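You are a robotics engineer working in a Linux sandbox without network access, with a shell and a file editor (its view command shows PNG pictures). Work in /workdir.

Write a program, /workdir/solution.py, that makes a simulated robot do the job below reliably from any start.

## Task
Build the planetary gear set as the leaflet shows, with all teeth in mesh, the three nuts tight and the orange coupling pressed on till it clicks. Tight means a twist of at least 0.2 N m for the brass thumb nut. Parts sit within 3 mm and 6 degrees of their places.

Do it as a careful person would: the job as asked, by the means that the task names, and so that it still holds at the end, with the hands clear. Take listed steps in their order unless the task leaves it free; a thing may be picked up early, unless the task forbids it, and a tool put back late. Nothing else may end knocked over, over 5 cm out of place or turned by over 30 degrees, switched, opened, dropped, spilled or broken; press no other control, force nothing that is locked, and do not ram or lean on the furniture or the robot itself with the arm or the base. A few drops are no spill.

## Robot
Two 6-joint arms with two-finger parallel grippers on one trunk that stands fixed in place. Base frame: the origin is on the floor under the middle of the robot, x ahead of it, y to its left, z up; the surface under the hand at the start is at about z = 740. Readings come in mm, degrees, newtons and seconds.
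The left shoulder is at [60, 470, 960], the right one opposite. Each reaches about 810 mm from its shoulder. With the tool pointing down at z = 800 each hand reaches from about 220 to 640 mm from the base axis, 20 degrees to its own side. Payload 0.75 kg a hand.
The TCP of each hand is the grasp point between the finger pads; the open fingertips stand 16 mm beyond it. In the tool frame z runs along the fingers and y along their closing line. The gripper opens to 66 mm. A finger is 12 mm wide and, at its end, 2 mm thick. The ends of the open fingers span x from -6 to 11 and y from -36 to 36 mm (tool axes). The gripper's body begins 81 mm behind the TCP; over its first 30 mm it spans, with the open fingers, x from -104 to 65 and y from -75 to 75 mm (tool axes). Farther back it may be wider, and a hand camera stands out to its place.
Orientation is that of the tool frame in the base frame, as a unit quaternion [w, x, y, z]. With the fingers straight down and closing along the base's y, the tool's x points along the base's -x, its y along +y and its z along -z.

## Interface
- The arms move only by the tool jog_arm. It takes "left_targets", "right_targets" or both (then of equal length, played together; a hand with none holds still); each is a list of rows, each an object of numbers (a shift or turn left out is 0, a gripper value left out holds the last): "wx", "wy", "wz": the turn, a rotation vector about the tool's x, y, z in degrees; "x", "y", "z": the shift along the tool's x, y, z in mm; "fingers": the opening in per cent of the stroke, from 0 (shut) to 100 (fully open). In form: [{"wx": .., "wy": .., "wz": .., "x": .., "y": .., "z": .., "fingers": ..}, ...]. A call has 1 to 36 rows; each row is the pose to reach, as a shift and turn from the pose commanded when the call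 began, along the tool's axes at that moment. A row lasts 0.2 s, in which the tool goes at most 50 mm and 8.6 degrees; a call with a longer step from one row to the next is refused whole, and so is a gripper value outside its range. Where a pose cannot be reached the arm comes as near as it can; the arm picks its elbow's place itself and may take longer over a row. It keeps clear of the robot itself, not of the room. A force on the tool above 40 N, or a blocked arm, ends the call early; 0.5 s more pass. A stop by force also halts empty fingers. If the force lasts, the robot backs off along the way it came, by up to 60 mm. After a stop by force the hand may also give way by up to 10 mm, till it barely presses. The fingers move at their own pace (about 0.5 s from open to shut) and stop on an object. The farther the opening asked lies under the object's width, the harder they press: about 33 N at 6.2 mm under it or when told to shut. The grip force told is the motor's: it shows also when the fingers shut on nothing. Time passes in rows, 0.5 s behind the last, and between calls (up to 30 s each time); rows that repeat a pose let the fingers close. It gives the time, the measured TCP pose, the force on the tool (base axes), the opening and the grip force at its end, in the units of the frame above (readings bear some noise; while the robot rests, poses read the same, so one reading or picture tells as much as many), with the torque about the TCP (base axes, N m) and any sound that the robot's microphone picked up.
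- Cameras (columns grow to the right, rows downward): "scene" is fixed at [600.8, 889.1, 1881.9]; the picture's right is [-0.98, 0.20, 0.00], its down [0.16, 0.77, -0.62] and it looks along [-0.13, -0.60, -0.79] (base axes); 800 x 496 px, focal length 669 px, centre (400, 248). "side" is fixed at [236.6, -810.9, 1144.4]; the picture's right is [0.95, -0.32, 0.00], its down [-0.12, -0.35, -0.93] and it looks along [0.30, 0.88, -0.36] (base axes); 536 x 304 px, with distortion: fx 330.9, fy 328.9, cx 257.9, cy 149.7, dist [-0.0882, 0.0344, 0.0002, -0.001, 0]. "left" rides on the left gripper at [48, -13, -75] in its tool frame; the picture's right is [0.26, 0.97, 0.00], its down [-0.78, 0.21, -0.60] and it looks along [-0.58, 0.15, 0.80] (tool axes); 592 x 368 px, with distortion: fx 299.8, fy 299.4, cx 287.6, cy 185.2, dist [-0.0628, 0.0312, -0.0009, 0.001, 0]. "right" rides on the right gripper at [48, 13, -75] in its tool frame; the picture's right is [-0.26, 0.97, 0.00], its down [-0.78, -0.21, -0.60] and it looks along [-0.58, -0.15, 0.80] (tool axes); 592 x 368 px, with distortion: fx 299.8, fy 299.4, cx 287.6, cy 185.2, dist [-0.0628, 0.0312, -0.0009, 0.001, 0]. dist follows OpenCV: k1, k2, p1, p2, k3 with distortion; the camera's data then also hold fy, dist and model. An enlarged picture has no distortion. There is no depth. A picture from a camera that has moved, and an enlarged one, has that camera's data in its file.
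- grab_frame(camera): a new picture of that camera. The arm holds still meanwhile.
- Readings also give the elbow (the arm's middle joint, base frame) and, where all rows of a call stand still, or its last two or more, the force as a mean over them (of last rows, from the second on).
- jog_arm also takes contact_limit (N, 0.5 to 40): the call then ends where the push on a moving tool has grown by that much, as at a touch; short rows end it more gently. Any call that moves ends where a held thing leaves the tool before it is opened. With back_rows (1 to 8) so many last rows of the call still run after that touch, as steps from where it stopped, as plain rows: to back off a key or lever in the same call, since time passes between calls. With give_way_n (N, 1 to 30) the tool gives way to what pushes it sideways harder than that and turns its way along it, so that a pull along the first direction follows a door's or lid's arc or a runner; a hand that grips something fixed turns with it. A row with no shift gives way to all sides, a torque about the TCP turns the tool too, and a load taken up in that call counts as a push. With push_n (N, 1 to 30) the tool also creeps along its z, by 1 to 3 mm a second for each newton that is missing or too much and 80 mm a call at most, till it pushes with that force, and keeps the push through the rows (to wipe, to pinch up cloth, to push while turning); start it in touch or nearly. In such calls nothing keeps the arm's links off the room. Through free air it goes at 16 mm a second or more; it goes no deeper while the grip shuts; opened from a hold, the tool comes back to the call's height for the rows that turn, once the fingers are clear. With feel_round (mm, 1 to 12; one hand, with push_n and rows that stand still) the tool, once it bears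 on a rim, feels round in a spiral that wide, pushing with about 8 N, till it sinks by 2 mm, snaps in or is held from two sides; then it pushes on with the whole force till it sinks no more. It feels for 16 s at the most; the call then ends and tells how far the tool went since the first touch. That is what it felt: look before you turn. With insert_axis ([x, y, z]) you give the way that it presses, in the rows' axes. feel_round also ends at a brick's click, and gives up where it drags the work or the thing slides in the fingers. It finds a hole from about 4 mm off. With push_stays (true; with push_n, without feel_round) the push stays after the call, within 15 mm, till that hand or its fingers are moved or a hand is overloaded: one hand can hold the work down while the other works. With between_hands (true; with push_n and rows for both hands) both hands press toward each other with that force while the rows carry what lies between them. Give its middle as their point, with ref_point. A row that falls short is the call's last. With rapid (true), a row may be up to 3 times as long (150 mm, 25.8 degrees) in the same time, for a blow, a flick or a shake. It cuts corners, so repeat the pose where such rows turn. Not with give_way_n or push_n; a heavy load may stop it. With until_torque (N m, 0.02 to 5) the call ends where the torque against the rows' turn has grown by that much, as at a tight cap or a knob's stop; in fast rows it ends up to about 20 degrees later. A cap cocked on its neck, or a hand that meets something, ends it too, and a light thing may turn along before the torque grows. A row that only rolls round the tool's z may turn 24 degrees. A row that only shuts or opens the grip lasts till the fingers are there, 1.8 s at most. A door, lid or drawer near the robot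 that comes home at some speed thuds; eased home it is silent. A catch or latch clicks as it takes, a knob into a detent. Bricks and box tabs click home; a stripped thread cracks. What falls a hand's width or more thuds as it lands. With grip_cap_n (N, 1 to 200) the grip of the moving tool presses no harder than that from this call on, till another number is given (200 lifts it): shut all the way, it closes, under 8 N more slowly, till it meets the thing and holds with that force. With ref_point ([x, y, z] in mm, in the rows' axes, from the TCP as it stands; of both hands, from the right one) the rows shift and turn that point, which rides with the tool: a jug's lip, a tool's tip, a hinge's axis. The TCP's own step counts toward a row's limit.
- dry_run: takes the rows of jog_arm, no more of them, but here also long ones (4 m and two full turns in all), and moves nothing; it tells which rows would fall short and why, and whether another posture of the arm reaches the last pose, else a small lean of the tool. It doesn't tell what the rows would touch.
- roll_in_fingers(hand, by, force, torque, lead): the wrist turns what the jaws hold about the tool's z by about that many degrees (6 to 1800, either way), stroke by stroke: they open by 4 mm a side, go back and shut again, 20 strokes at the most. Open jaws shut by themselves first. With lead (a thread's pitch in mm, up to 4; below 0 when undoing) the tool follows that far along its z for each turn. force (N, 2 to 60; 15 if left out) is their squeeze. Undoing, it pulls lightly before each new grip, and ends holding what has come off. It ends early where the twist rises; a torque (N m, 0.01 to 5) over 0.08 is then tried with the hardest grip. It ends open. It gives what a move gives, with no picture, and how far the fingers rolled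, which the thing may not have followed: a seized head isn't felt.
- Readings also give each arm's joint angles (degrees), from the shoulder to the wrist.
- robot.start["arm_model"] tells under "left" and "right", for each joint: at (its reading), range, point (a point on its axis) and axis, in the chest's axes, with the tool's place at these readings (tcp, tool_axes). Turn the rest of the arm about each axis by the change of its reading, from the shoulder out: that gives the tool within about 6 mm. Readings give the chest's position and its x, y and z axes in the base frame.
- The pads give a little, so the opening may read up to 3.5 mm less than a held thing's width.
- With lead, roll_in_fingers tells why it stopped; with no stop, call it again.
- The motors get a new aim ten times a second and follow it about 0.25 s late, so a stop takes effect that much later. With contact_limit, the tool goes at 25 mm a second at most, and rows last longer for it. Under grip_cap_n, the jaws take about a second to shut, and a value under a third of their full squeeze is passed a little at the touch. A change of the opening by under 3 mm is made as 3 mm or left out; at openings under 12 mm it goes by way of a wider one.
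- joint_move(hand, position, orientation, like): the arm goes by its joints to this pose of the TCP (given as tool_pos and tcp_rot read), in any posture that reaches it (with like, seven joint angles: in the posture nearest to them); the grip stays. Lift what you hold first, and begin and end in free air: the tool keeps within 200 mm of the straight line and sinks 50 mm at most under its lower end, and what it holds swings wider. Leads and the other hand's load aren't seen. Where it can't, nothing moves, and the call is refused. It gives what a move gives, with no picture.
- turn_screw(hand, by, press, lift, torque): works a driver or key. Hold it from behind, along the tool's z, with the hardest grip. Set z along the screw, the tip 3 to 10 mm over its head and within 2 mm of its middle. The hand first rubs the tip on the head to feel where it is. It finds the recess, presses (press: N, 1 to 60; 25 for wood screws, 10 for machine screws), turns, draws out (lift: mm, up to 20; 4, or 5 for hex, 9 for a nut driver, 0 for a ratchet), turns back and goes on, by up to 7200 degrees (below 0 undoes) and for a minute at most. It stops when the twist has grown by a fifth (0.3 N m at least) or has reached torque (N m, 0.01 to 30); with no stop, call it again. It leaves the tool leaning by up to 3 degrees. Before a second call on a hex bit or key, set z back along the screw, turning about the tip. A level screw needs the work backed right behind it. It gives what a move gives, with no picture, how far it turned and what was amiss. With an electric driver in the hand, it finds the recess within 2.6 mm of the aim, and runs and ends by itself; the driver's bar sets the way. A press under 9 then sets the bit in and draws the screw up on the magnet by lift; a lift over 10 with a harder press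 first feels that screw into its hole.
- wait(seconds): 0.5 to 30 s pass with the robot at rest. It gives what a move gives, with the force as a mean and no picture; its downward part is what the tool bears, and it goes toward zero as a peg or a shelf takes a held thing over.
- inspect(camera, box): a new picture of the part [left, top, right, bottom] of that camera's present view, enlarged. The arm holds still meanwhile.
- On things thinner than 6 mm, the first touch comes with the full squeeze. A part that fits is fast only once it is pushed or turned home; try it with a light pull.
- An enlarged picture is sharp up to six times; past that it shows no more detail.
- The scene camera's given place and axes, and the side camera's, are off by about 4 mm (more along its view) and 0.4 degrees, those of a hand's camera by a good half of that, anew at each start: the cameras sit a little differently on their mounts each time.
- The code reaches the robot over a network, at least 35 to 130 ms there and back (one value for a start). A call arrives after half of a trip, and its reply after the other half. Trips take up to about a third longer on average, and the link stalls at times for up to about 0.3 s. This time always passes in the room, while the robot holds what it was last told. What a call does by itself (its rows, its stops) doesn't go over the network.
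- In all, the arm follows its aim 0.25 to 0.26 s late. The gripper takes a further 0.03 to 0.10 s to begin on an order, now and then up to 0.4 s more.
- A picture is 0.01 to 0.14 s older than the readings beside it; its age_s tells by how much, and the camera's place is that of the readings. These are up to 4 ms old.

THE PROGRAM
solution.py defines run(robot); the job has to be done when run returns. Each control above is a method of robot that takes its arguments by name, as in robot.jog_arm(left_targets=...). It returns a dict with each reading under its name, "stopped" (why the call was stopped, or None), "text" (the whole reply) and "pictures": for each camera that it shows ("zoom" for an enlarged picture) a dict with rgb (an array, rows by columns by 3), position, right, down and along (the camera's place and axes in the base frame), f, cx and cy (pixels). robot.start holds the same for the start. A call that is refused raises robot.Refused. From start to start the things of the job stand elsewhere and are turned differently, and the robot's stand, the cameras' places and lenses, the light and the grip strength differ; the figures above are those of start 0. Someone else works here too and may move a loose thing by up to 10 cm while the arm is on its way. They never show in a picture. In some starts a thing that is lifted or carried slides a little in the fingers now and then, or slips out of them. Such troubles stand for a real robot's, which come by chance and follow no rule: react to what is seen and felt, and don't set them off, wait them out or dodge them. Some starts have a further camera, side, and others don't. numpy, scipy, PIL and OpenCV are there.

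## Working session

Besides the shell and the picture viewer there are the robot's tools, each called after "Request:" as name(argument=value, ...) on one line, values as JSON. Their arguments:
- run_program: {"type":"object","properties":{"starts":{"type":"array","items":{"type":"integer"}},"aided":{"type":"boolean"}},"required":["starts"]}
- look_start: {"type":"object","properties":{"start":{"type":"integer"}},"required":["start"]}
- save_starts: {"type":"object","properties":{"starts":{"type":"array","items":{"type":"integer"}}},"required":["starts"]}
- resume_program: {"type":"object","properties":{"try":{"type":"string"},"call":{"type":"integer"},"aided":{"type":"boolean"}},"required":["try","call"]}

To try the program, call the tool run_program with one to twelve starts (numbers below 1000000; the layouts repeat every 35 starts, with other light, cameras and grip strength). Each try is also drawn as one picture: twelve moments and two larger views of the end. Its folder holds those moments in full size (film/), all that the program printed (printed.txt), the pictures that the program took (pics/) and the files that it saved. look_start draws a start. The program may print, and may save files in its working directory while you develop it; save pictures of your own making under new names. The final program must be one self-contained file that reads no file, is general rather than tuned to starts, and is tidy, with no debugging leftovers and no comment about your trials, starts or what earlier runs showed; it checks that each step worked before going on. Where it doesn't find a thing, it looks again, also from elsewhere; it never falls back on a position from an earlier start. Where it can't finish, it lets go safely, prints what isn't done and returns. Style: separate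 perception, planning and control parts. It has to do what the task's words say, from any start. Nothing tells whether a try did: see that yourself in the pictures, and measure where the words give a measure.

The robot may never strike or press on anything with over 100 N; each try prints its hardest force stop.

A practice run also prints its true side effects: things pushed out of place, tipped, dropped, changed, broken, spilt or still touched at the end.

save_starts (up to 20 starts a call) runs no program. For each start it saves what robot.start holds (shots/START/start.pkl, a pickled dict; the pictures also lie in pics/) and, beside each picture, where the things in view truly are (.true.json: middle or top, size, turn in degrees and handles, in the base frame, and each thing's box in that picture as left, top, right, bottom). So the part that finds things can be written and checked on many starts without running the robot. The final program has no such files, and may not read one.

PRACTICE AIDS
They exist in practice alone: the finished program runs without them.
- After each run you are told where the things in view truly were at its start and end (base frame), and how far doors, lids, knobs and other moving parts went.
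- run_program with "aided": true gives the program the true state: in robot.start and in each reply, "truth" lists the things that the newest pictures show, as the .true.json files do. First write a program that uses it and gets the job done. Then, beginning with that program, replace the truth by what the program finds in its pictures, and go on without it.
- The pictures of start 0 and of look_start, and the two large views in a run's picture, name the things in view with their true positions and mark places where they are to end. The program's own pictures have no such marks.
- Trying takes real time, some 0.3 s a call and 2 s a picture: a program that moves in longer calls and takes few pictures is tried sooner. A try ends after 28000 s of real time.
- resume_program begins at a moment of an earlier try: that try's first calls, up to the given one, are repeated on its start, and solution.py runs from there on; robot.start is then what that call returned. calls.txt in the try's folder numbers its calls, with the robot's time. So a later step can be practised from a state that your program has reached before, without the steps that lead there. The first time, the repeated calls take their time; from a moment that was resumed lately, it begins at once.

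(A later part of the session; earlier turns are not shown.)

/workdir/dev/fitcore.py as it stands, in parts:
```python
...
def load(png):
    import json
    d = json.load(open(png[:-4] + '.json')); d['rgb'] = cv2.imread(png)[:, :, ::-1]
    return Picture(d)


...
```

```bash
cd /workdir; ls; ls src dev v | head -120; cat src/a_geometry.py
```

```text
dev
pics
runs
shots
solution.py
src
start0
v
dev:
b.py
base0.py
cal.py
fc.py
fitcore.py
hous.py
hous_fit.pkl
hous_fit2.pkl
kin0.py
montage.py
plan_view.py
stats.py
stitch.py
t.py
tile.py

src:
a_geometry.py

v:
a.png
b.png
leaflet.png
m0.png
m1.png
m2.png
m3.png
"""Builds the planetary gear set with two soft arms and their hand cameras.

Parts of the file: geometry, the parts' shapes, perception, planning, control, and the job itself.
Lengths are in mm and angles in degrees unless a name says otherwise. A pose is a 4 x 4 matrix.
"""
import itertools
import math

import cv2
import numpy as np
from scipy.spatial.transform import Rotation

cv2.setNumThreads(1)

# ======================================================================== geometry

UP = np.array([0.0, 0.0, 1.0])


def turn(vector):
    """Rotation matrix of a rotation vector given in degrees."""
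    return cv2.Rodrigues(np.radians(np.asarray(vector, float)))[0]


def turn_vector(matrix):
    """Rotation vector, in degrees, of a rotation matrix."""
    return Rotation.from_matrix(matrix).as_rotvec(degrees=True)


def about_x(angle):
    return turn([angle, 0, 0])


def about_y(angle):
    return turn([0, angle, 0])


def about_z(angle):
    return turn([0, 0, angle])


def pose(rotation=None, position=(0, 0, 0)):
    matrix = np.eye(4)
    if rotation is not None:
        matrix[:3, :3] = rotation
    matrix[:3, 3] = position
    return matrix


def inverse(matrix):
    return pose(matrix[:3, :3].T, -matrix[:3, :3].T @ matrix[:3, 3])


def apply(matrix, points):
    return np.asarray(points, float) @ matrix[:3, :3].T + matrix[:3, 3]


def shifted(matrix, by):
    return pose(matrix[:3, :3], matrix[:3, 3] + by)


def twist_pose(twist):
    """Pose of a shift and a rotation vector, given as six numbers."""
    return pose(turn(twist[3:]), twist[:3])


def pose_twist(matrix):
    return np.r_[matrix[:3, 3], turn_vector(matrix[:3, :3])]


def unit(vector):
    vector = np.asarray(vector, float)
    return vector / max(np.linalg.norm(vector), 1e-9)


def polar(radius, angle, z=0.0):
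    return np.array([radius * math.cos(math.radians(angle)), radius * math.sin(math.radians(angle)), z])


def bearing_of(vector):
    return math.degrees(math.atan2(vector[1], vector[0]))


def yaw_of(matrix):
    return bearing_of(matrix[:3, 0])


def wrap(angle, period=360.0):
    return (angle + period / 2) % period - period / 2


def angle_between(a, b):
    return math.degrees(math.acos(np.clip(unit(a) @ unit(b), -1, 1)))


def aligning(a, b):
    """The smallest rotation that takes direction a to direction b."""
    return turn(unit(np.cross(a, b)) * angle_between(a, b))


def upright(position, yaw=0.0):
    return pose(about_z(yaw), position)
```

```bash
cd /workdir; cat dev/fitcore.py
```

```text
class Shape:
    """What a thing looks like: its sharp edges, its round posts and the solids that hide them."""

    def __init__(self):
        self.points, self.tangents, self.tags = np.zeros((0, 3)), np.zeros((0, 3)), []
        self.posts, self.solids = [], []

    def _add(self, points, tangents, tag):
        self.points = np.vstack([self.points, points])
        self.tangents = np.vstack([self.tangents, tangents])
        self.tags += [tag] * len(points)

    def arc(self, radius, z, centre=(0, 0), start=0.0, end=360.0, count=40, tag=''):
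        angles = np.radians(start + (end - start) * (np.arange(count) + 0.5) / count)
        out = np.stack([np.cos(angles), np.sin(angles), 0 * angles], 1)
        self._add(out * radius + [centre[0], centre[1], z], np.cross(UP, out), tag)

    def line(self, a, b, count=6, tag=''):
        a, b = np.asarray(a, float), np.asarray(b, float)
        steps = (np.arange(count)[:, None] + 0.5) / count
        self._add(a + steps * (b - a), np.tile(unit(b - a), (count, 1)), tag)

    def post(self, radius, low, high, centre=(0, 0), count=6, tag=''):
        self.posts.append((centre[0], centre[1], radius, low, high, count, tag))

    def solid(self, radius, low, high, centre=(0, 0), bore=0.0):
        self.solids.append((centre[0], centre[1], bore, radius, low, high))

    def edges_from(self, eye):
        """Edge points and their tangents, with the posts' outlines as seen from eye."""
        points, tangents, tags = [self.points], [self.tangents], list(self.tags)
        for x, y, radius, low, high, count, tag in self.posts:
            distance = math.hypot(eye[0] - x, eye[1] - y)
            spread = math.degrees(math.acos(min(radius / max(distance, 1e-6), 1.0)))
            for side in (-1, 1):
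                foot = polar(radius, bearing_of([eye[0] - x, eye[1] - y]) + side * spread) + [x, y, 0]
                points.append(foot + np.outer(low + (high - low) * (np.arange(count) + 0.5) / count, UP))
                tangents.append(np.tile(UP, (count, 1)))
                tags += [tag] * count
        return np.vstack(points), np.vstack(tangents), tags

    def hides(self, points, eye, margin=-0.25):
        """Which of the points (in this shape's frame) lie behind one of its solids."""
        if not self.solids:
            return np.zeros(len(points), bool)
        x, y, bore, radius, low, high = np.array(self.solids).T[:, :, None]
        ray = eye - points
        rise = np.where(np.abs(ray[:, 2]) < 1e-6, 1e-6, ray[:, 2])
        first, last = (low - margin - points[:, 2]) / rise, (high + margin - points[:, 2]) / rise
        first, last = np.maximum(np.minimum(first, last), 0), np.minimum(np.maximum(first, last), 1)
        px, py = points[:, 0] - x, points[:, 1] - y
        closest = np.clip(-(px * ray[:, 0] + py * ray[:, 1]) / (ray[:, 0] ** 2 + ray[:, 1] ** 2 + 1e-9), first, last)

        def off_axis(t):
            return np.hypot(px + t * ray[:, 0], py + t * ray[:, 1])

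        farthest = np.maximum(off_axis(first), off_axis(last))
        return ((first < last) & (off_axis(closest) < radius + margin) & (farthest > bore - margin)).any(0)


class Picture:
    def __init__(self, data):
        self.rgb = data['rgb']
        self.f, self.centre = float(data['f']), np.array([data['cx'] - 0.5, data['cy'] - 0.5])
        axes = np.array([data['right'], data['down'], data['along']], float).T
        self.told = pose(Rotation.from_matrix(axes).as_matrix(), data['position'])
        self.tone = cv2.GaussianBlur(np.log(self.rgb.astype(np.float32) + 20), (0, 0), 0.9)
        self.mask = np.zeros(self.rgb.shape[:2], np.uint8)
        self._directions = {}

    def pixels(self, points):
        return points[..., :2] / np.maximum(points[..., 2:], 1.0) * self.f + self.centre

    def ray(self, pixel):
        return np.r_[(np.asarray(pixel) - self.centre) / self.f, 1.0]

    def is_open(self, pixels):
        height, width = self.mask.shape
        x, y = np.round(pixels).astype(int).T
        inside = (x > 2) & (x < width - 3) & (y > 2) & (y < height - 3)
        return inside & (self.mask[np.clip(y, 0, height - 1), np.clip(x, 0, width - 1)] == 0)

    def directions(self, shrink):
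        """Doubled edge direction at each pixel of the shrunk picture; its length tells how clear the edge is."""
        if shrink not in self._directions:
            tone = cv2.resize(self.tone, None, fx=1 / shrink, fy=1 / shrink, interpolation=cv2.INTER_AREA)
            gx, gy = cv2.Sobel(tone, -1, 1, 0, scale=0.125), cv2.Sobel(tone, -1, 0, 1, scale=0.125)
            xx, yy, xy = (gx * gx).sum(2), (gy * gy).sum(2), (gx * gy).sum(2)
            field = np.dstack([xx - yy, 2 * xy]) / (xx + yy + 0.03 ** 2)[..., None]
            field[cv2.resize(self.mask, tone.shape[1::-1], interpolation=cv2.INTER_NEAREST) > 0] = 0
            self._directions[shrink] = field
        return self._directions[shrink]

    def outline(self, shape, placed, hiders=()):
        eye = inverse(placed)[:3, 3]
        points, tangents, _ = shape.edges_from(eye)
        in_camera = apply(placed, points)
        pixels = self.pixels(in_camera)
        along = self.pixels(in_camera + 0.1 * tangents @ placed[:3, :3].T) - pixels
        normals = along[:, ::-1] * [1, -1] / np.maximum(np.linalg.norm(along, axis=1), 1e-9)[:, None]
        seen = ~shape.hides(points, eye) & (in_camera[:, 2] > 10)
        for other, where in hiders:
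            back = inverse(where)
            seen &= ~other.hides(apply(back, in_camera), back[:3, 3])
        return points, pixels, normals, seen

    def edge_offsets(self, pixels, normals, reach):
        """Offset along each normal to the likeliest edge within reach, and how clear that edge is."""
        span = int(math.ceil(reach)) + 2
        steps = np.arange(-span, span + 0.1, 0.5, dtype=np.float32)
        profile = 0
        for side in (-1.5, 0, 1.5):
            start = pixels + side * normals[:, ::-1] * [1, -1]
            grid = (start[:, None] + steps[None, :, None] * normals[:, None]).astype(np.float32)
            profile = profile + cv2.remap(self.tone, grid, None, cv2.INTER_LINEAR, borderMode=cv2.BORDER_REPLICATE)
        slope = np.linalg.norm(profile[:, 2:] - profile[:, :-2], axis=2) / 3
        before, here, after, steps = slope[:, :-2], slope[:, 1:-1], slope[:, 2:], steps[2:-2]
        clear = here ** 2 / (here ** 2 + 0.03 ** 2)
        merit = np.where((here >= before) & (here > after), clear * here ** 0.25 * np.exp(-(steps / reach) ** 2), 0)
        best, rows = merit.argmax(1), np.arange(len(pixels))
        before, here, after = before[rows, best], here[rows, best], after[rows, best]
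        fine = 0.25 * (before - after) / np.minimum(before - 2 * here + after, -1e-9)
        return steps[best] + np.clip(fine, -0.25, 0.25), clear[rows, best] * (merit[rows, best] > 0)


def slide(picture, shape, guesses, reach, shrink=2, hiders=(), keep=3):
    """Slides each guessed pose across the picture, by up to reach pixels; gives the best matches."""
    field, found = picture.directions(shrink), []
    span = int(reach / shrink) + 1
    for guess in guesses:
        _, pixels, normals, seen = picture.outline(shape, guess, hiders)
        pixels, normals = (pixels[seen] + 0.5) / shrink - 0.5, normals[seen]
        near = (np.abs(pixels - np.array(field.shape[1::-1]) / 2) < np.array(field.shape[1::-1]) / 2 + span).all(1)
        if near.sum() < 8:
            continue
        cells, normals = np.round(pixels[near]).astype(int), normals[near]
        low, high = cells.min(0), cells.max(0) + 1
        template = np.zeros((high[1] - low[1], high[0] - low[0], 2), np.float32)
        doubled = np.stack([normals[:, 0] ** 2 - normals[:, 1] ** 2, 2 * normals[:, 0] * normals[:, 1]], 1)
        np.add.at(template, (cells[:, 1] - low[1], cells[:, 0] - low[0]), doubled)
        window = cv2.warpAffine(field, np.float32([[1, 0, span - low[0]], [0, 1, span - low[1]]]),
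                                tuple(int(v) for v in high - low + 2 * span), flags=cv2.INTER_NEAREST)
        scores = cv2.matchTemplate(window, template, cv2.TM_CCORR) / seen.sum()
        middle = apply(guess, shape.points.mean(0))
        for _ in range(keep):
            _, score, _, peak = cv2.minMaxLoc(scores)
            cv2.circle(scores, peak, 2, -1.0, -1)
            target = picture.ray(picture.pixels(middle) + (np.array(peak) - span) * shrink) * middle[2]
            found.append((score, shifted(guess, target - middle)))
    return sorted(found, key=lambda match: -match[0])[:keep]


def pixel_jacobian(picture, placed, points, normals):
    """How a twist of the shape, in its own frame, moves each edge point along its normal."""
    in_camera = apply(placed, points)
    depth = in_camera[:, 2:]
    pull = np.hstack([normals, -(normals * in_camera[:, :2]).sum(1, keepdims=True) / depth]) * picture.f / depth
    pull = pull @ placed[:3, :3]
    return np.hstack([pull, np.radians(np.cross(points, pull))])


def refine(picture, shape, placed, prior=None, spread=(20, 20, 20, 5, 5, 20), reaches=(6, 4, 3, 2, 2), hiders=()):
    prior = placed if prior is None else prior
    stiffness = np.diag(1 / np.square(np.asarray(spread, float)))
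    information, score, count = np.zeros((6, 6)), 0.0, 0
    for reach in reaches:
        points, pixels, normals, seen = picture.outline(shape, placed, hiders)
        seen &= picture.is_open(pixels)
        count = seen.sum()
        if count < 8:
            return placed, 0.0, np.zeros((6, 6)), count
        offsets, clear = picture.edge_offsets(pixels[seen], normals[seen], reach)
        jacobian = pixel_jacobian(picture, placed, points[seen], normals[seen])
        drift, step = pose_twist(inverse(prior) @ placed), np.zeros(6)
        for scale in (reach, 0.6 * reach, 0.35 * reach):
            misfit = offsets - jacobian @ step
            weights = clear / (1 + (misfit / scale) ** 2) ** 2
            information = jacobian.T @ (jacobian * weights[:, None])
            step = np.linalg.solve(information + stiffness, jacobian.T @ (weights * offsets) - stiffness @ drift)
        placed = placed @ twist_pose(step)
        score = float(np.mean(clear * np.exp(-(offsets - jacobian @ step) ** 2)))
    return placed, score, information, count


def draw(picture, shape, placed, image=None, colour=(255, 0, 255), hiders=(), zoom=1):
    image = cv2.resize(picture.rgb[:, :, ::-1], None, fx=zoom, fy=zoom, interpolation=cv2.INTER_CUBIC) if image is None else image
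    _, pixels, normals, seen = picture.outline(shape, placed, hiders)
    seen &= picture.is_open(pixels)
    for p in pixels[seen]:
        cv2.circle(image, tuple(np.round(((p + 0.5) * zoom - 0.5) * 8).astype(int)), 6, colour, -1, cv2.LINE_AA, 3)
    return image


def load(png):
    import json
    d = json.load(open(png[:-4] + '.json')); d['rgb'] = cv2.imread(png)[:, :, ::-1]
    return Picture(d)


def tile(ims, cols, out, scale=1):
    h, w = ims[0].shape[:2]; h = int(h * scale); w = int(w * scale)
    L = [cv2.resize(i, (w, h), interpolation=cv2.INTER_AREA) for i in ims]
    while len(L) % cols: L.append(L[0] * 0)
    cv2.imwrite(out, np.vstack([np.hstack(L[i:i + cols]) for i in range(0, len(L), cols)]))
np.set_printoptions(linewidth=200, suppress=True, precision=2)


def bundle(make, dims, free, items, rounds=3, reaches=(5, 3, 2), spread=(20,20,20,5,5,20)):
    """items: list of [picture, placed]; refines the free dims and all poses."""
    dims = dict(dims)
    for rd in range(rounds):
        H = np.eye(len(free)) * 0.5; g = np.zeros(len(free)); scores = []
        shape = make(dims); alts = [make({**dims, k: dims[k] + 0.01}) for k in free]
        reach = reaches[min(rd, len(reaches) - 1)]
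        for it in items:
            pic = it[0]
            it[1], sc, _, _ = refine(pic, shape, it[1], reaches=(reach, 2), spread=spread); scores.append(sc)
            pts, pix, nrm, seen = pic.outline(shape, it[1]); seen &= pic.is_open(pix)
            off, clear = pic.edge_offsets(pix[seen], nrm[seen], reach)
            J = pixel_jacobian(pic, it[1], pts[seen], nrm[seen])
            D = np.stack([((pic.outline(a, it[1])[1] - pix)[seen] * nrm[seen]).sum(1) / 0.01 for a in alts], 1)
            w = clear / (1 + (off / (0.6 * reach)) ** 2) ** 2
            A = J.T @ (J * w[:, None]) + np.diag(1 / np.square(np.array(spread, float))); B = J.T @ (D * w[:, None])
            H += D.T @ (D * w[:, None]) - B.T @ np.linalg.solve(A, B)
            g += D.T @ (w * off) - B.T @ np.linalg.solve(A, J.T @ (w * off))
        step = np.linalg.solve(H, g)
        for k, s in zip(free, step): dims[k] += float(np.clip(s, -1.5, 1.5))
    print({k: round(v, 2) for k, v in dims.items()}, 'sd', np.sqrt(np.diag(np.linalg.inv(H))), 'score', np.mean(scores))
    return dims


def dark_mask(pic):
    rgb = cv2.GaussianBlur(pic.rgb.astype(np.float32), (0, 0), 1.5)
    m = ((rgb[..., 1] < 1.08 * rgb[..., 0] + 3) & (rgb.max(2) < 110) & (rgb[..., 0] - rgb[..., 2] < 22)).astype(np.uint8)
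    m = cv2.morphologyEx(m, cv2.MORPH_OPEN, np.ones((15, 15), np.uint8))
    pic.mask = cv2.dilate(m, np.ones((7, 7), np.uint8))


def vote(items, centres, rr, zz, out=None, hide=None, n=36, top=16, px=12):
    """Mean edge strength of circles (r, z) about the given centres over all views."""
    A = np.radians((np.arange(n) + 0.5) * 360 / n); acc = np.zeros((len(zz), len(rr))); cnt = acc.copy() + 1e-6
    Z, Rr, Aa = np.meshgrid(zz, rr, A, indexing='ij')
    for it in items:
        pic, placed = it[0], it[1]
        gx, gy = cv2.Sobel(pic.tone, -1, 1, 0, scale=0.125), cv2.Sobel(pic.tone, -1, 0, 1, scale=0.125)
        for c in centres:
            P = np.stack([Rr * np.cos(Aa) + c[0], Rr * np.sin(Aa) + c[1], Z], -1).reshape(-1, 3)
            T = np.stack([-np.sin(Aa), np.cos(Aa), 0 * Z], -1).reshape(-1, 3)
            u = pic.pixels(apply(placed, P)); t = pic.pixels(apply(placed, P + 0.1 * T)) - u
            nr = t[:, ::-1] * [1, -1] / np.linalg.norm(t, axis=1)[:, None]
            ok = pic.is_open(u)
            def G(o):
                m = (u + o * nr).astype(np.float32).reshape(len(zz), -1, 2)
                a = cv2.remap(gx, m, None, cv2.INTER_LINEAR).reshape(-1, 3); b = cv2.remap(gy, m, None, cv2.INTER_LINEAR).reshape(-1, 3)
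                return np.linalg.norm(a * nr[:, :1] + b * nr[:, 1:], axis=1)
            g = G(0); s = (g - 0.5 * (G(1.5) + G(-1.5))) / (g + 0.02)
            acc += (np.maximum(s, -0.1) * ok).reshape(Z.shape).sum(2); cnt += ok.reshape(Z.shape).sum(2)
    m = acc / cnt
    from scipy.ndimage import maximum_filter
    pk = np.argwhere((m == maximum_filter(m, 7)))
    pk = sorted(pk, key=lambda p: -m[tuple(p)])[:top]
    print(' '.join(f'(r{rr[j]:.2f} z{zz[i]:.2f} {m[i, j]:.2f})' for i, j in pk))
    k = px * (rr[1] - rr[0])
    im = cv2.applyColorMap(np.clip(m[::-1] / m.max() * 255, 0, 255).astype(np.uint8), cv2.COLORMAP_INFERNO)
    im = cv2.resize(im, None, fx=k, fy=px * (zz[1] - zz[0]))
    for r in range(int(math.ceil(rr[0] / 5)) * 5, int(rr[-1]), 5): cv2.putText(im, f'|{r}', (int((r - rr[0]) * px) - 2, 10), 0, 0.35, (255, 255, 255))
    for z in range(int(math.ceil(zz[0] / 5)) * 5, int(zz[-1]), 5): cv2.putText(im, f'_{z}', (0, int((zz[-1] - z) * px)), 0, 0.35, (255, 255, 255))
    if out: cv2.imwrite(out, im)
    return im


def row(ims, out):
    h = max(i.shape[0] for i in ims)
    cv2.imwrite(out, np.hstack([np.pad(i, ((0, h - i.shape[0]), (0, 6), (0, 0))) for i in ims]))
```

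```bash
cd /workdir; cat dev/base0.py dev/kin0.py; cat dev/cal.py; cat dev/hous.py
```

```text
import numpy as np, cv2, math
from scipy.spatial.transform import Rotation as Rot
DOWN=np.array([[-1,0,0],[0,1,0],[0,0,-1.]])
def quat2R(q): return Rot.from_quat([q[1],q[2],q[3],q[0]]).as_matrix()
def Rz(d): return Rot.from_euler('z',d,degrees=True).as_matrix()
def Ry(d): return Rot.from_euler('y',d,degrees=True).as_matrix()
def Rx(d): return Rot.from_euler('x',d,degrees=True).as_matrix()
class Arm:
    def __init__(s,robot,side):
        s.robot=robot; s.side=side; s.r=robot.start
        s.p=np.array(s.r[side+'_tool_pos'],float); s.R=quat2R(s.r[side+'_tcp_rot'])
    def rows(s,p,R,step=40,ang=8,fingers=None):
        d=s.R.T@(np.array(p,float)-s.p); w=Rot.from_matrix(s.R.T@R).as_rotvec(degrees=True)
        n=max(1,math.ceil(np.linalg.norm(d)/step),math.ceil(np.linalg.norm(w)/ang))
        out=[]
        for i in range(1,n+1):
            k=i/n
            row=dict(zip(('x','y','z','wx','wy','wz'),map(float,np.r_[d*k,w*k])))
            if fingers is not None: row['fingers']=fingers
            out.append(row)
        return out
    def go(s,p,R=None,step=40,ang=8,fingers=None,hold=0,**kw):
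        R=s.R if R is None else R
        rows=s.rows(p,R,step,ang,fingers); rows+= [rows[-1]]*hold
        s.r=s.robot.jog_arm(**{s.side+'_targets':rows},**kw)
        s.p=np.array(p,float); s.R=R
        return s.r
    def pose(s): return np.array(s.r[s.side+'_tool_pos']),quat2R(s.r[s.side+'_tcp_rot'])
    def show(s,tag=''):
        p,R=s.pose()
        print(tag,s.side,'t',s.r['t'],'cmd',s.p.round(1),'err',(p-s.p).round(1),'rot',Rot.from_matrix(R@s.R.T).as_rotvec(degrees=True).round(2),'F',s.r[s.side+'_wrist_force'],'T',s.r[s.side+'_torque'],'w',s.r[s.side+'_gripper_width'],s.r['stopped'])
def project(pic,P):
    d=np.array(P,float)-pic['position']
    v=np.array([d@pic['right'],d@pic['down'],d@pic['along']])
    u,_=cv2.projectPoints(v[None],np.zeros(3),np.zeros(3),np.array([[pic['f'],0,pic['cx']],[0,pic.get('fy',pic['f']),pic['cy']],[0,0,1]]),np.array(pic.get('dist',np.zeros(5)),float))
    return u.ravel()
def zoom(robot,cam,pic,P,w):
    H,W=pic['rgb'].shape[:2]
    u=project(pic,P); h=w*H/W
    x=min(max(u[0]-w/2,0),W-w); y=min(max(u[1]-h/2,0),H-h)
    return robot.inspect(camera=cam,box=[int(x),int(y),int(x+w),int(y+h)])
import pickle,time
def R2quat(R):
    x,y,z,w=Rot.from_matrix(R).as_quat(); return [float(w),float(x),float(y),float(z)]
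def jmove(A,P,R):
    A.r=A.robot.joint_move(hand=A.side,position=[float(v) for v in P],orientation=R2quat(R)); A.p=np.array(P,float); A.R=R
UPPER=math.hypot(300,59.55); BEND=math.degrees(math.atan2(59.55,300)); FORE=300.; HAND=199.73
def shoulder(side): return np.array([60.,470. if side=='left' else -470.,960.])
TOOL0=np.array([[0,0,1],[0,1,0],[-1,0,0.]])  # tool axes when pointing along +x
def fk(side,q,full=False):
    p=shoulder(side); A=[];P=[]
    R=Rz(q[0]); A.append(R[:,2]);P.append(p); A.append(R[:,1]);P.append(p)
    R=R@Ry(q[1]); p=p+R@[59.55,0,300]; A.append(R[:,1]);P.append(p)
    R=R@Ry(q[2]-90); p=p+R@[FORE,0,0]; A.append(R[:,0]);P.append(p)
    R=R@Rx(q[3]); A.append(R[:,1]);P.append(p)
    R=R@Ry(q[4]); A.append(R[:,0]);P.append(p)
    R=R@Rx(q[5]); p=p+R@[HAND,0,0]
    if full:
        J=np.array([np.r_[np.cross(a,p-c),a] for a,c in zip(A,P)]).T
        return p,R@TOOL0,J
    return p,R@TOOL0
def ik(side,p,R):
    w=np.array(p)-R[:,2]*HAND-shoulder(side)
    az=math.degrees(math.atan2(w[1],w[0])); r=math.hypot(w[0],w[1]); D=math.hypot(r,w[2])
    if D>UPPER+FORE: return None
    a=math.degrees(math.acos((UPPER**2+D*D-FORE**2)/(2*UPPER*D))); b=math.degrees(math.acos((UPPER**2+FORE**2-D*D)/(2*UPPER*FORE)))
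    sh=90-BEND-(math.degrees(math.atan2(w[2],r))+a); el=180-b+BEND
    M=(Rz(az)@Ry(sh+el-90)).T@R@TOOL0.T
    e=Rot.from_matrix(M).as_euler('XYX',degrees=True)
    return np.array([az,sh,el,*e])
from fc import *
import b, pickle
from hous import world
from scipy.optimize import least_squares
M=pickle.load(open('hous_fit2.pkl','rb'))
for m in M:
    s=m['side']; T=pose(b.quat2R(m['read'][s+'_tcp_rot']),m['read'][s+'_tool_pos']); m['mount']=inverse(T)@m['told']
MOUNT={}
for s in ('left','right'):
    A=np.array([m['mount'] for m in M if m['side']==s]); MOUNT[s]=pose(Rotation.from_matrix(A[:,:3,:3]).mean().as_matrix(),A[:,:3,3].mean(0))
    if __name__=='__main__': print(np.array2string(MOUNT[s],precision=4),A[:,:3,3].std(0))
def grav(q):
    # gravity lever features for shoulder, elbow, forearm roll, wrist pitch
    r=np.radians; up=math.sin(r(q[1]+b.BEND)); fo=math.sin(r(q[1]+q[2]))
    return up,fo
for m in M:
    s=m['side']; T=m['told']@inverse(MOUNT[s]); m['q']=b.ik(s,T[:3,3],T[:3,:3]); m['qc']=b.ik(s,m['p'],m['R'])
    _,_,J=b.fk(s,m['q'],True); m['J']=J; m['T']=T
    m['tau']=(J[:3].T@m['read'][s+'_wrist_force'])/1000+J[3:].T@m['read'][s+'_torque']
def gtorque(s,q):
    p,R,J=b.fk(s,q,True); sh=b.shoulder(s); w=p-R[:,2]*b.HAND; el=sh+b.Rz(q[0])@b.Ry(q[1])@[59.55,0,300]
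    masses=[(0.8,sh+(el-sh)*0.7,1),(0.75,el+(w-el)*0.5,2),(0.9,w+R[:,2]*70,5)]
    P=[sh,sh,el,el,w,w]; t=np.zeros(6)
    for ms,c,last in masses:
        for j in range(last+1): t[j]+=J[3:,j]@np.cross((c-P[j])/1000,[0,0,-9.81*ms])
    return t
for m in M: m['g']=gtorque(m['side'],m['q'])
def run(st,side,opts):
    ms=[m for m in M if m['st']==st and m['side']==side]
    def res(x,raw=False):
        H=world(st)@twist_pose(x[:6]*[1,1,1,opts.get('base',0),opts.get('base',0),1]); mt=MOUNT[side]@twist_pose(x[6:12]); out=[];rw=[]
        for m in ms:
            q=m['q']+x[12:18]+x[18:24]*m['g']*opts.get('sag',0)+x[24:30]*np.sign(m['qc']-m['q']+[0,1.2,.3,0,0,0])*opts.get('bl',0)+x[30:36]*np.tanh(m['g']/0.05)*opts.get('blg',0)+x[36:42]*np.radians(m['q']-[0,30,80,0,70,0])*opts.get('gain',0)
            p,R=b.fk(side,q); X=inverse(pose(R,p)@mt)@H
            e=pose_twist(inverse(m['X'])@X); C=np.linalg.inv(m['info'])*4+np.diag([.2,.2,.2,.05,.05,.05])**2
            out.append(np.linalg.solve(np.linalg.cholesky(C),e)); rw.append(pose_twist(pose(m['T'][:3,:3])@m['mount']@m['X']@inverse(X)@inverse(m['mount'])@pose(m['T'][:3,:3].T)))
        if raw: return np.array(rw)
        return np.r_[np.concatenate(out),x/np.r_[.5,.5,.3,2,2,.4,[3]*3,[.5]*3,[5]*6,[2]*6,[2]*18]]
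    r=least_squares(res,np.zeros(42),loss='soft_l1'); x=r.x; rw=res(x,True)
    print(st,side,opts,'cost %.0f'%r.cost,'rms',rw.std(0)); 
    if opts.get('v'): print('  H',x[:6],'mount',x[6:12],'\n  off',x[12:18],'sag',x[18:24],'\n  bl',x[24:30],'blg',x[30:36],'gain',x[36:])
    return ms,rw
if __name__=='__main__':
  for st,side in ((0,'left'),(16,'right')):
    for o in ({'v':1},{'sag':1,'v':1},{'sag':1,'bl':1},{'sag':1,'blg':1},{'sag':1,'gain':1},{'sag':1,'base':1},{'sag':1,'bl':1,'blg':1,'gain':1,'base':1,'v':1}): run(st,side,o)
from fc import *
import pickle
D0=dict(top=53,rin=46,rout=56,Rs=66,ear=10,stud=3,tip=101,seat=31,sin=22,sout=25,floor=27,x0=-87.5,x1=79.5,y1=79.5,plate=9,thread=88)
def housing(d):
    s=Shape()
    s.arc(d['rin'],d['top'],count=60); s.arc(d['rin'],d['floor'],count=30)
    s.arc(d['sin'],d['seat'],count=30); s.arc(d['sout'],d['seat'],count=30)
    for a in (60,180,300):
        s.arc(d['rout'],d['top'],start=a+12,end=a+108,count=18)
        c=polar(d['Rs'],a)
        s.arc(d['ear'],d['top'],c,a-90,a+90,8)
        s.post(d['stud'],d['top']+3,d['tip']-3,c,8)
        s.arc(d['stud'],d['top'],c,count=8)
        s.solid(d['stud'],d['top'],d['tip'],c); s.solid(d['ear'],10,d['top'],c); s.solid(d['ear'],35,d['top'],polar(57,a))
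    C=[(d['x0'],-d['y1']),(d['x1'],-d['y1']),(d['x1'],d['y1']),(d['x0'],d['y1'])]
    s.solid(d['rout'],10,d['top'],bore=d['rin']); s.solid(d['sout'],d['floor'],d['seat'],bore=d['sin'])
    s.post(d['rout'],12,d['top']-2)
    return s
TRUE={0:(489,44,-92),16:(484,-35,-84),26:(505,-49,-91)}
def world(st):
    x,y,a=TRUE[st]; return upright(np.array([x,y,740])+polar(4,a),a)
if __name__=='__main__':
  import time
  sh=housing(D0); items=[]; t=time.time()
  for st in (0,16,26):
    for e in pickle.load(open(f'../runs/010_start{st}/log.pkl','rb')):
        pic=Picture(e['pic']); dark_mask(pic)
        g=inverse(pic.told)@world(st)
        m=slide(pic,sh,[g@pose(about_z(a)) for a in (-4,0,4)],pic.f*0.13,shrink=4)
        res=[refine(pic,sh,p,reaches=(12,10,8,6,4,3,2)) for _,p in m]
        best=max(res,key=lambda r:r[1]); items.append([pic,best[0],st,e,best[1]])
    print(time.time()-t, np.array([i[4] for i in items[-52:]]))
  good=[i for i in items if i[4]>0.35]
  D=bundle(housing,D0,['top','rin','rout','ear','stud','seat','sin','sout','floor'][1:],good[::2],rounds=8,reaches=(8,8,6,5,4,3,2))
  sh=housing(D)
  for i in items: i[1],i[4],_,_=refine(i[0],sh,i[1],reaches=(8,6,4,3,2))
  print(np.array([i[4] for i in items]))
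  tile([draw(i[0],sh,i[1]) for i in items[0:60:10]],3,'../v/a.png')
  pickle.dump([(i[1],i[2],i[4]) for i in items],open('hous_fit.pkl','wb'))
```

View /workdir/start0/pics/000_scene.png

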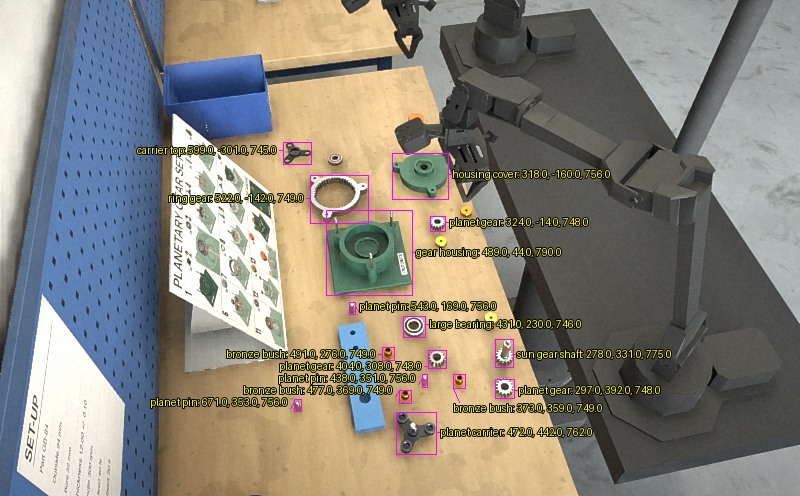

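View /workdir/v/leaflet.png

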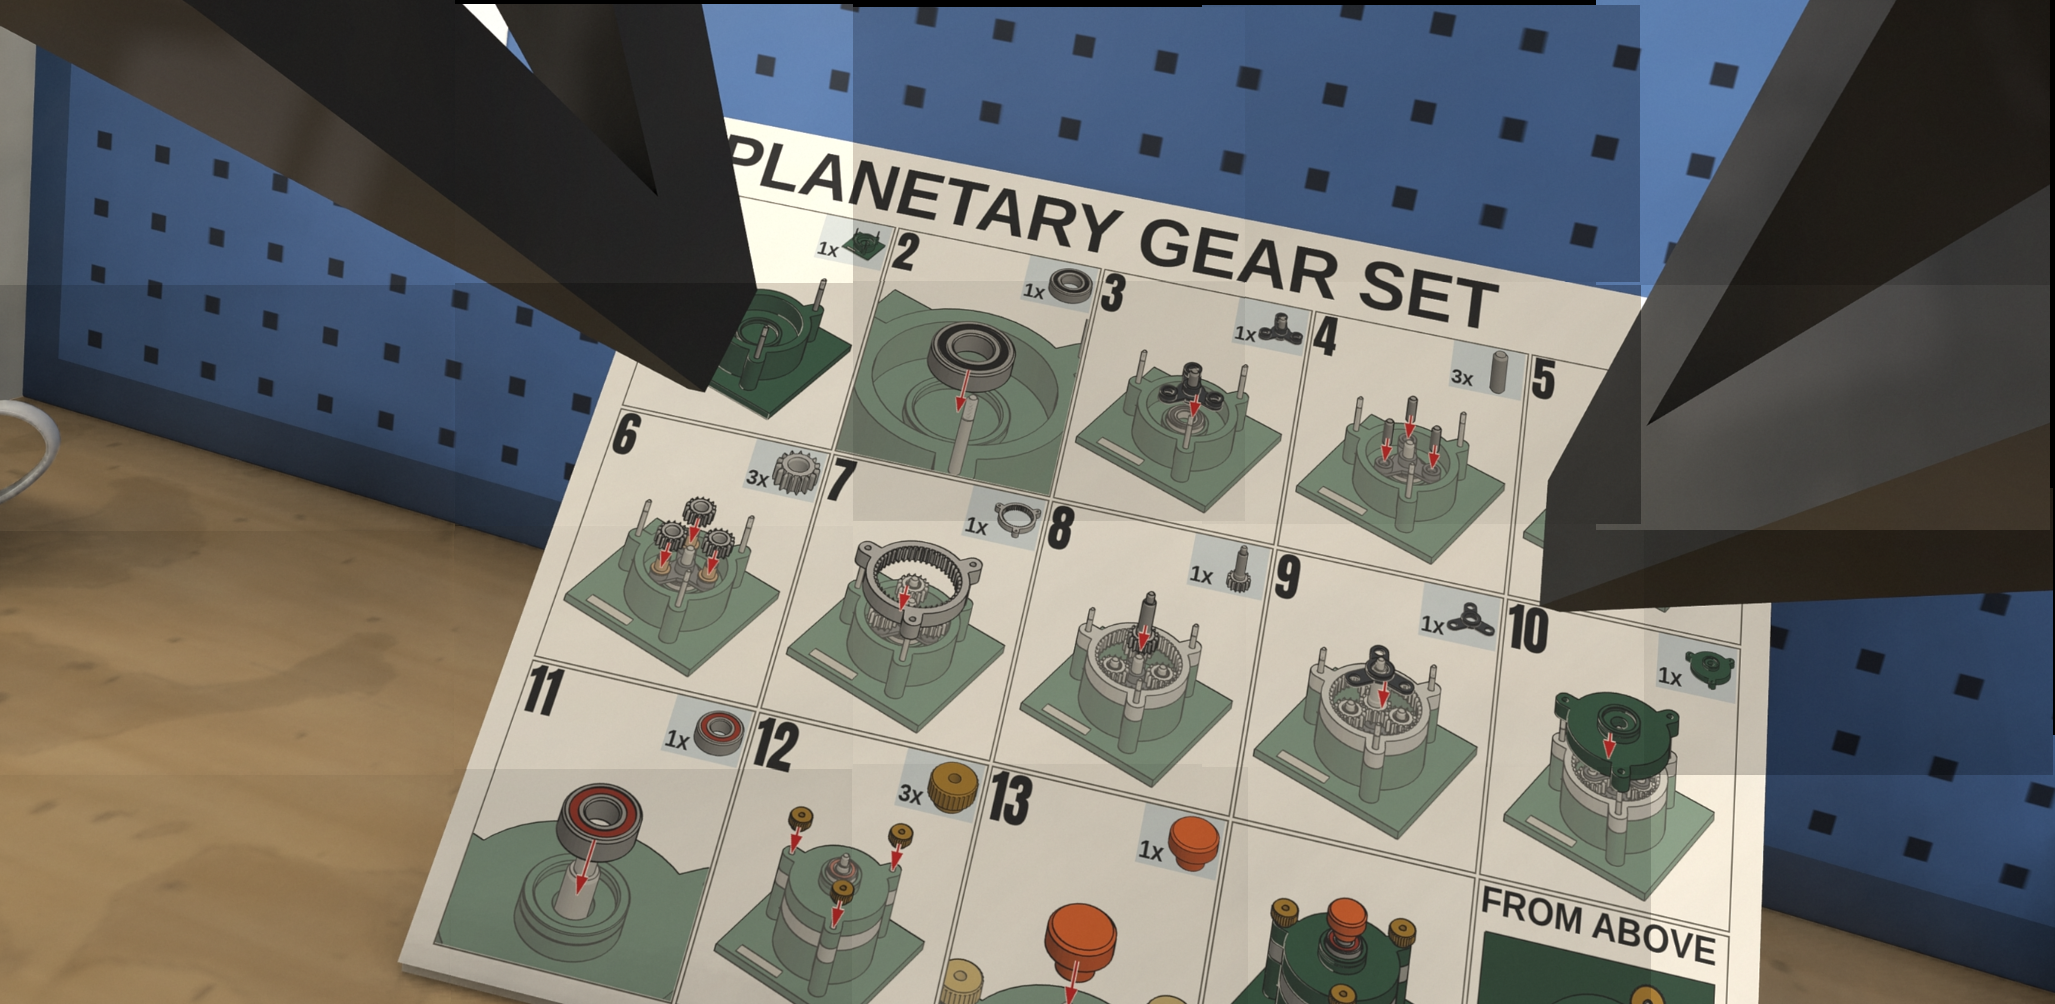

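```bash
cd /workdir; ls runs; ls runs/007_start0/pics | wc -l; python -c "
import json
d=json.load(open('shots/0/pics/000_scene.true.json'))
print(json.dumps(d)[:3500])"; ls shots/0/pics
```

```text
003_start1
004_start1
005_start1
006_start1
007_start0
008_start0
008_start3
009_start0
010_start0
010_start16
010_start26
011_start1
56
{"time_s": 0.0, "things": [{"name": "gear housing", "centre": [489.0, 44.0, 790.0], "size": [168.0, 160.0, 101.0], "yaw": -92.0, "tilt": 0, "foot_top_z": [740.0, 841.0], "box": [326, 210, 412, 295]}, {"name": "large bearing", "centre": [431.0, 230.0, 746.0], "size": [42.0, 42.0, 12.0], "yaw": -111.0, "tilt": 0, "foot_top_z": [740.0, 752.0], "box": [403, 316, 425, 337]}, {"name": "planet carrier", "centre": [472.0, 442.0, 762.0], "size": [65.0, 72.0, 44.0], "yaw": 176.0, "tilt": 0, "foot_top_z": [740.0, 784.0], "box": [396, 412, 436, 454]}, {"name": "planet pin", "centre": [543.0, 169.0, 756.0], "size": [10.0, 10.0, 33.0], "yaw": -72.0, "tilt": 0, "foot_top_z": [740.0, 773.0], "box": [349, 302, 355, 314]}, {"name": "bronze bush", "centre": [491.0, 276.0, 749.0], "size": [22.0, 22.0, 17.0], "yaw": 170.0, "tilt": 0, "foot_top_z": [740.0, 757.0], "box": [382, 347, 394, 360]}, {"name": "planet gear", "centre": [297.0, 392.0, 748.0], "size": [33.0, 34.0, 15.0], "yaw": -13.0, "tilt": 0, "foot_top_z": [740.0, 755.0], "box": [495, 379, 514, 398]}, {"name": "planet pin", "centre": [671.0, 353.0, 756.0], "size": [10.0, 10.0, 33.0], "yaw": -100.0, "tilt": 0, "foot_top_z": [740.0, 773.0], "box": [294, 399, 301, 411]}, {"name": "bronze bush", "centre": [373.0, 359.0, 749.0], "size": [22.0, 22.0, 17.0], "yaw": -44.0, "tilt": 0, "foot_top_z": [740.0, 757.0], "box": [453, 374, 465, 388]}, {"name": "planet gear", "centre": [324.0, -14.0, 748.0], "size": [33.0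, 34.0, 15.0], "yaw": -109.0, "tilt": 0, "foot_top_z": [740.0, 755.0], "box": [430, 216, 445, 231]}, {"name": "planet pin", "centre": [438.0, 351.0, 756.0], "size": [10.0, 10.0, 33.0], "yaw": 20.0, "tilt": 0, "foot_top_z": [740.0, 773.0], "box": [422, 374, 427, 387]}, {"name": "bronze bush", "centre": [477.0, 369.0, 749.0], "size": [22.0, 22.0, 17.0], "yaw": 54.0, "tilt": 0, "foot_top_z": [740.0, 757.0], "box": [399, 390, 411, 403]}, {"name": "planet gear", "centre": [404.0, 308.0, 748.0], "size": [33.0, 34.0, 15.0], "yaw": 176.0, "tilt": 0, "foot_top_z": [740.0, 755.0], "box": [428, 350, 446, 368]}, {"name": "ring gear", "centre": [522.0, -142.0, 749.0], "size": [132.0, 134.0, 18.0], "yaw": 6.0, "tilt": 0, "foot_top_z": [740.0, 758.0], "box": [310, 175, 368, 223]}, {"name": "sun gear shaft", "centre": [278.0, 331.0, 775.0], "size": [33.0, 34.0, 71.0], "yaw": 134.0, "tilt": 0, "foot_top_z": [740.0, 811.0], "box": [495, 339, 513, 367]}, {"name": "carrier top", "centre": [599.0, -301.0, 745.0], "size": [64.0, 71.0, 10.0], "yaw": 168.0, "tilt": 0, "foot_top_z": [740.0, 749.0], "box": [283, 142, 311, 164]}, {"name": "housing cover", "centre": [318.0, -160.0, 756.0], "size": [132.0, 134.0, 32.0], "yaw": -86.0, "tilt": 0, "foot_top_z": [740.0, 772.0], "box": [392, 153, 448, 199]}]}
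000_left.json
000_left.png
000_left.true.json
000_right.json
000_right.png
000_right.true.json
000_scene.json
000_scene.png
000_scene.true.json
000_side.json
000_side.png
000_side.true.json
```

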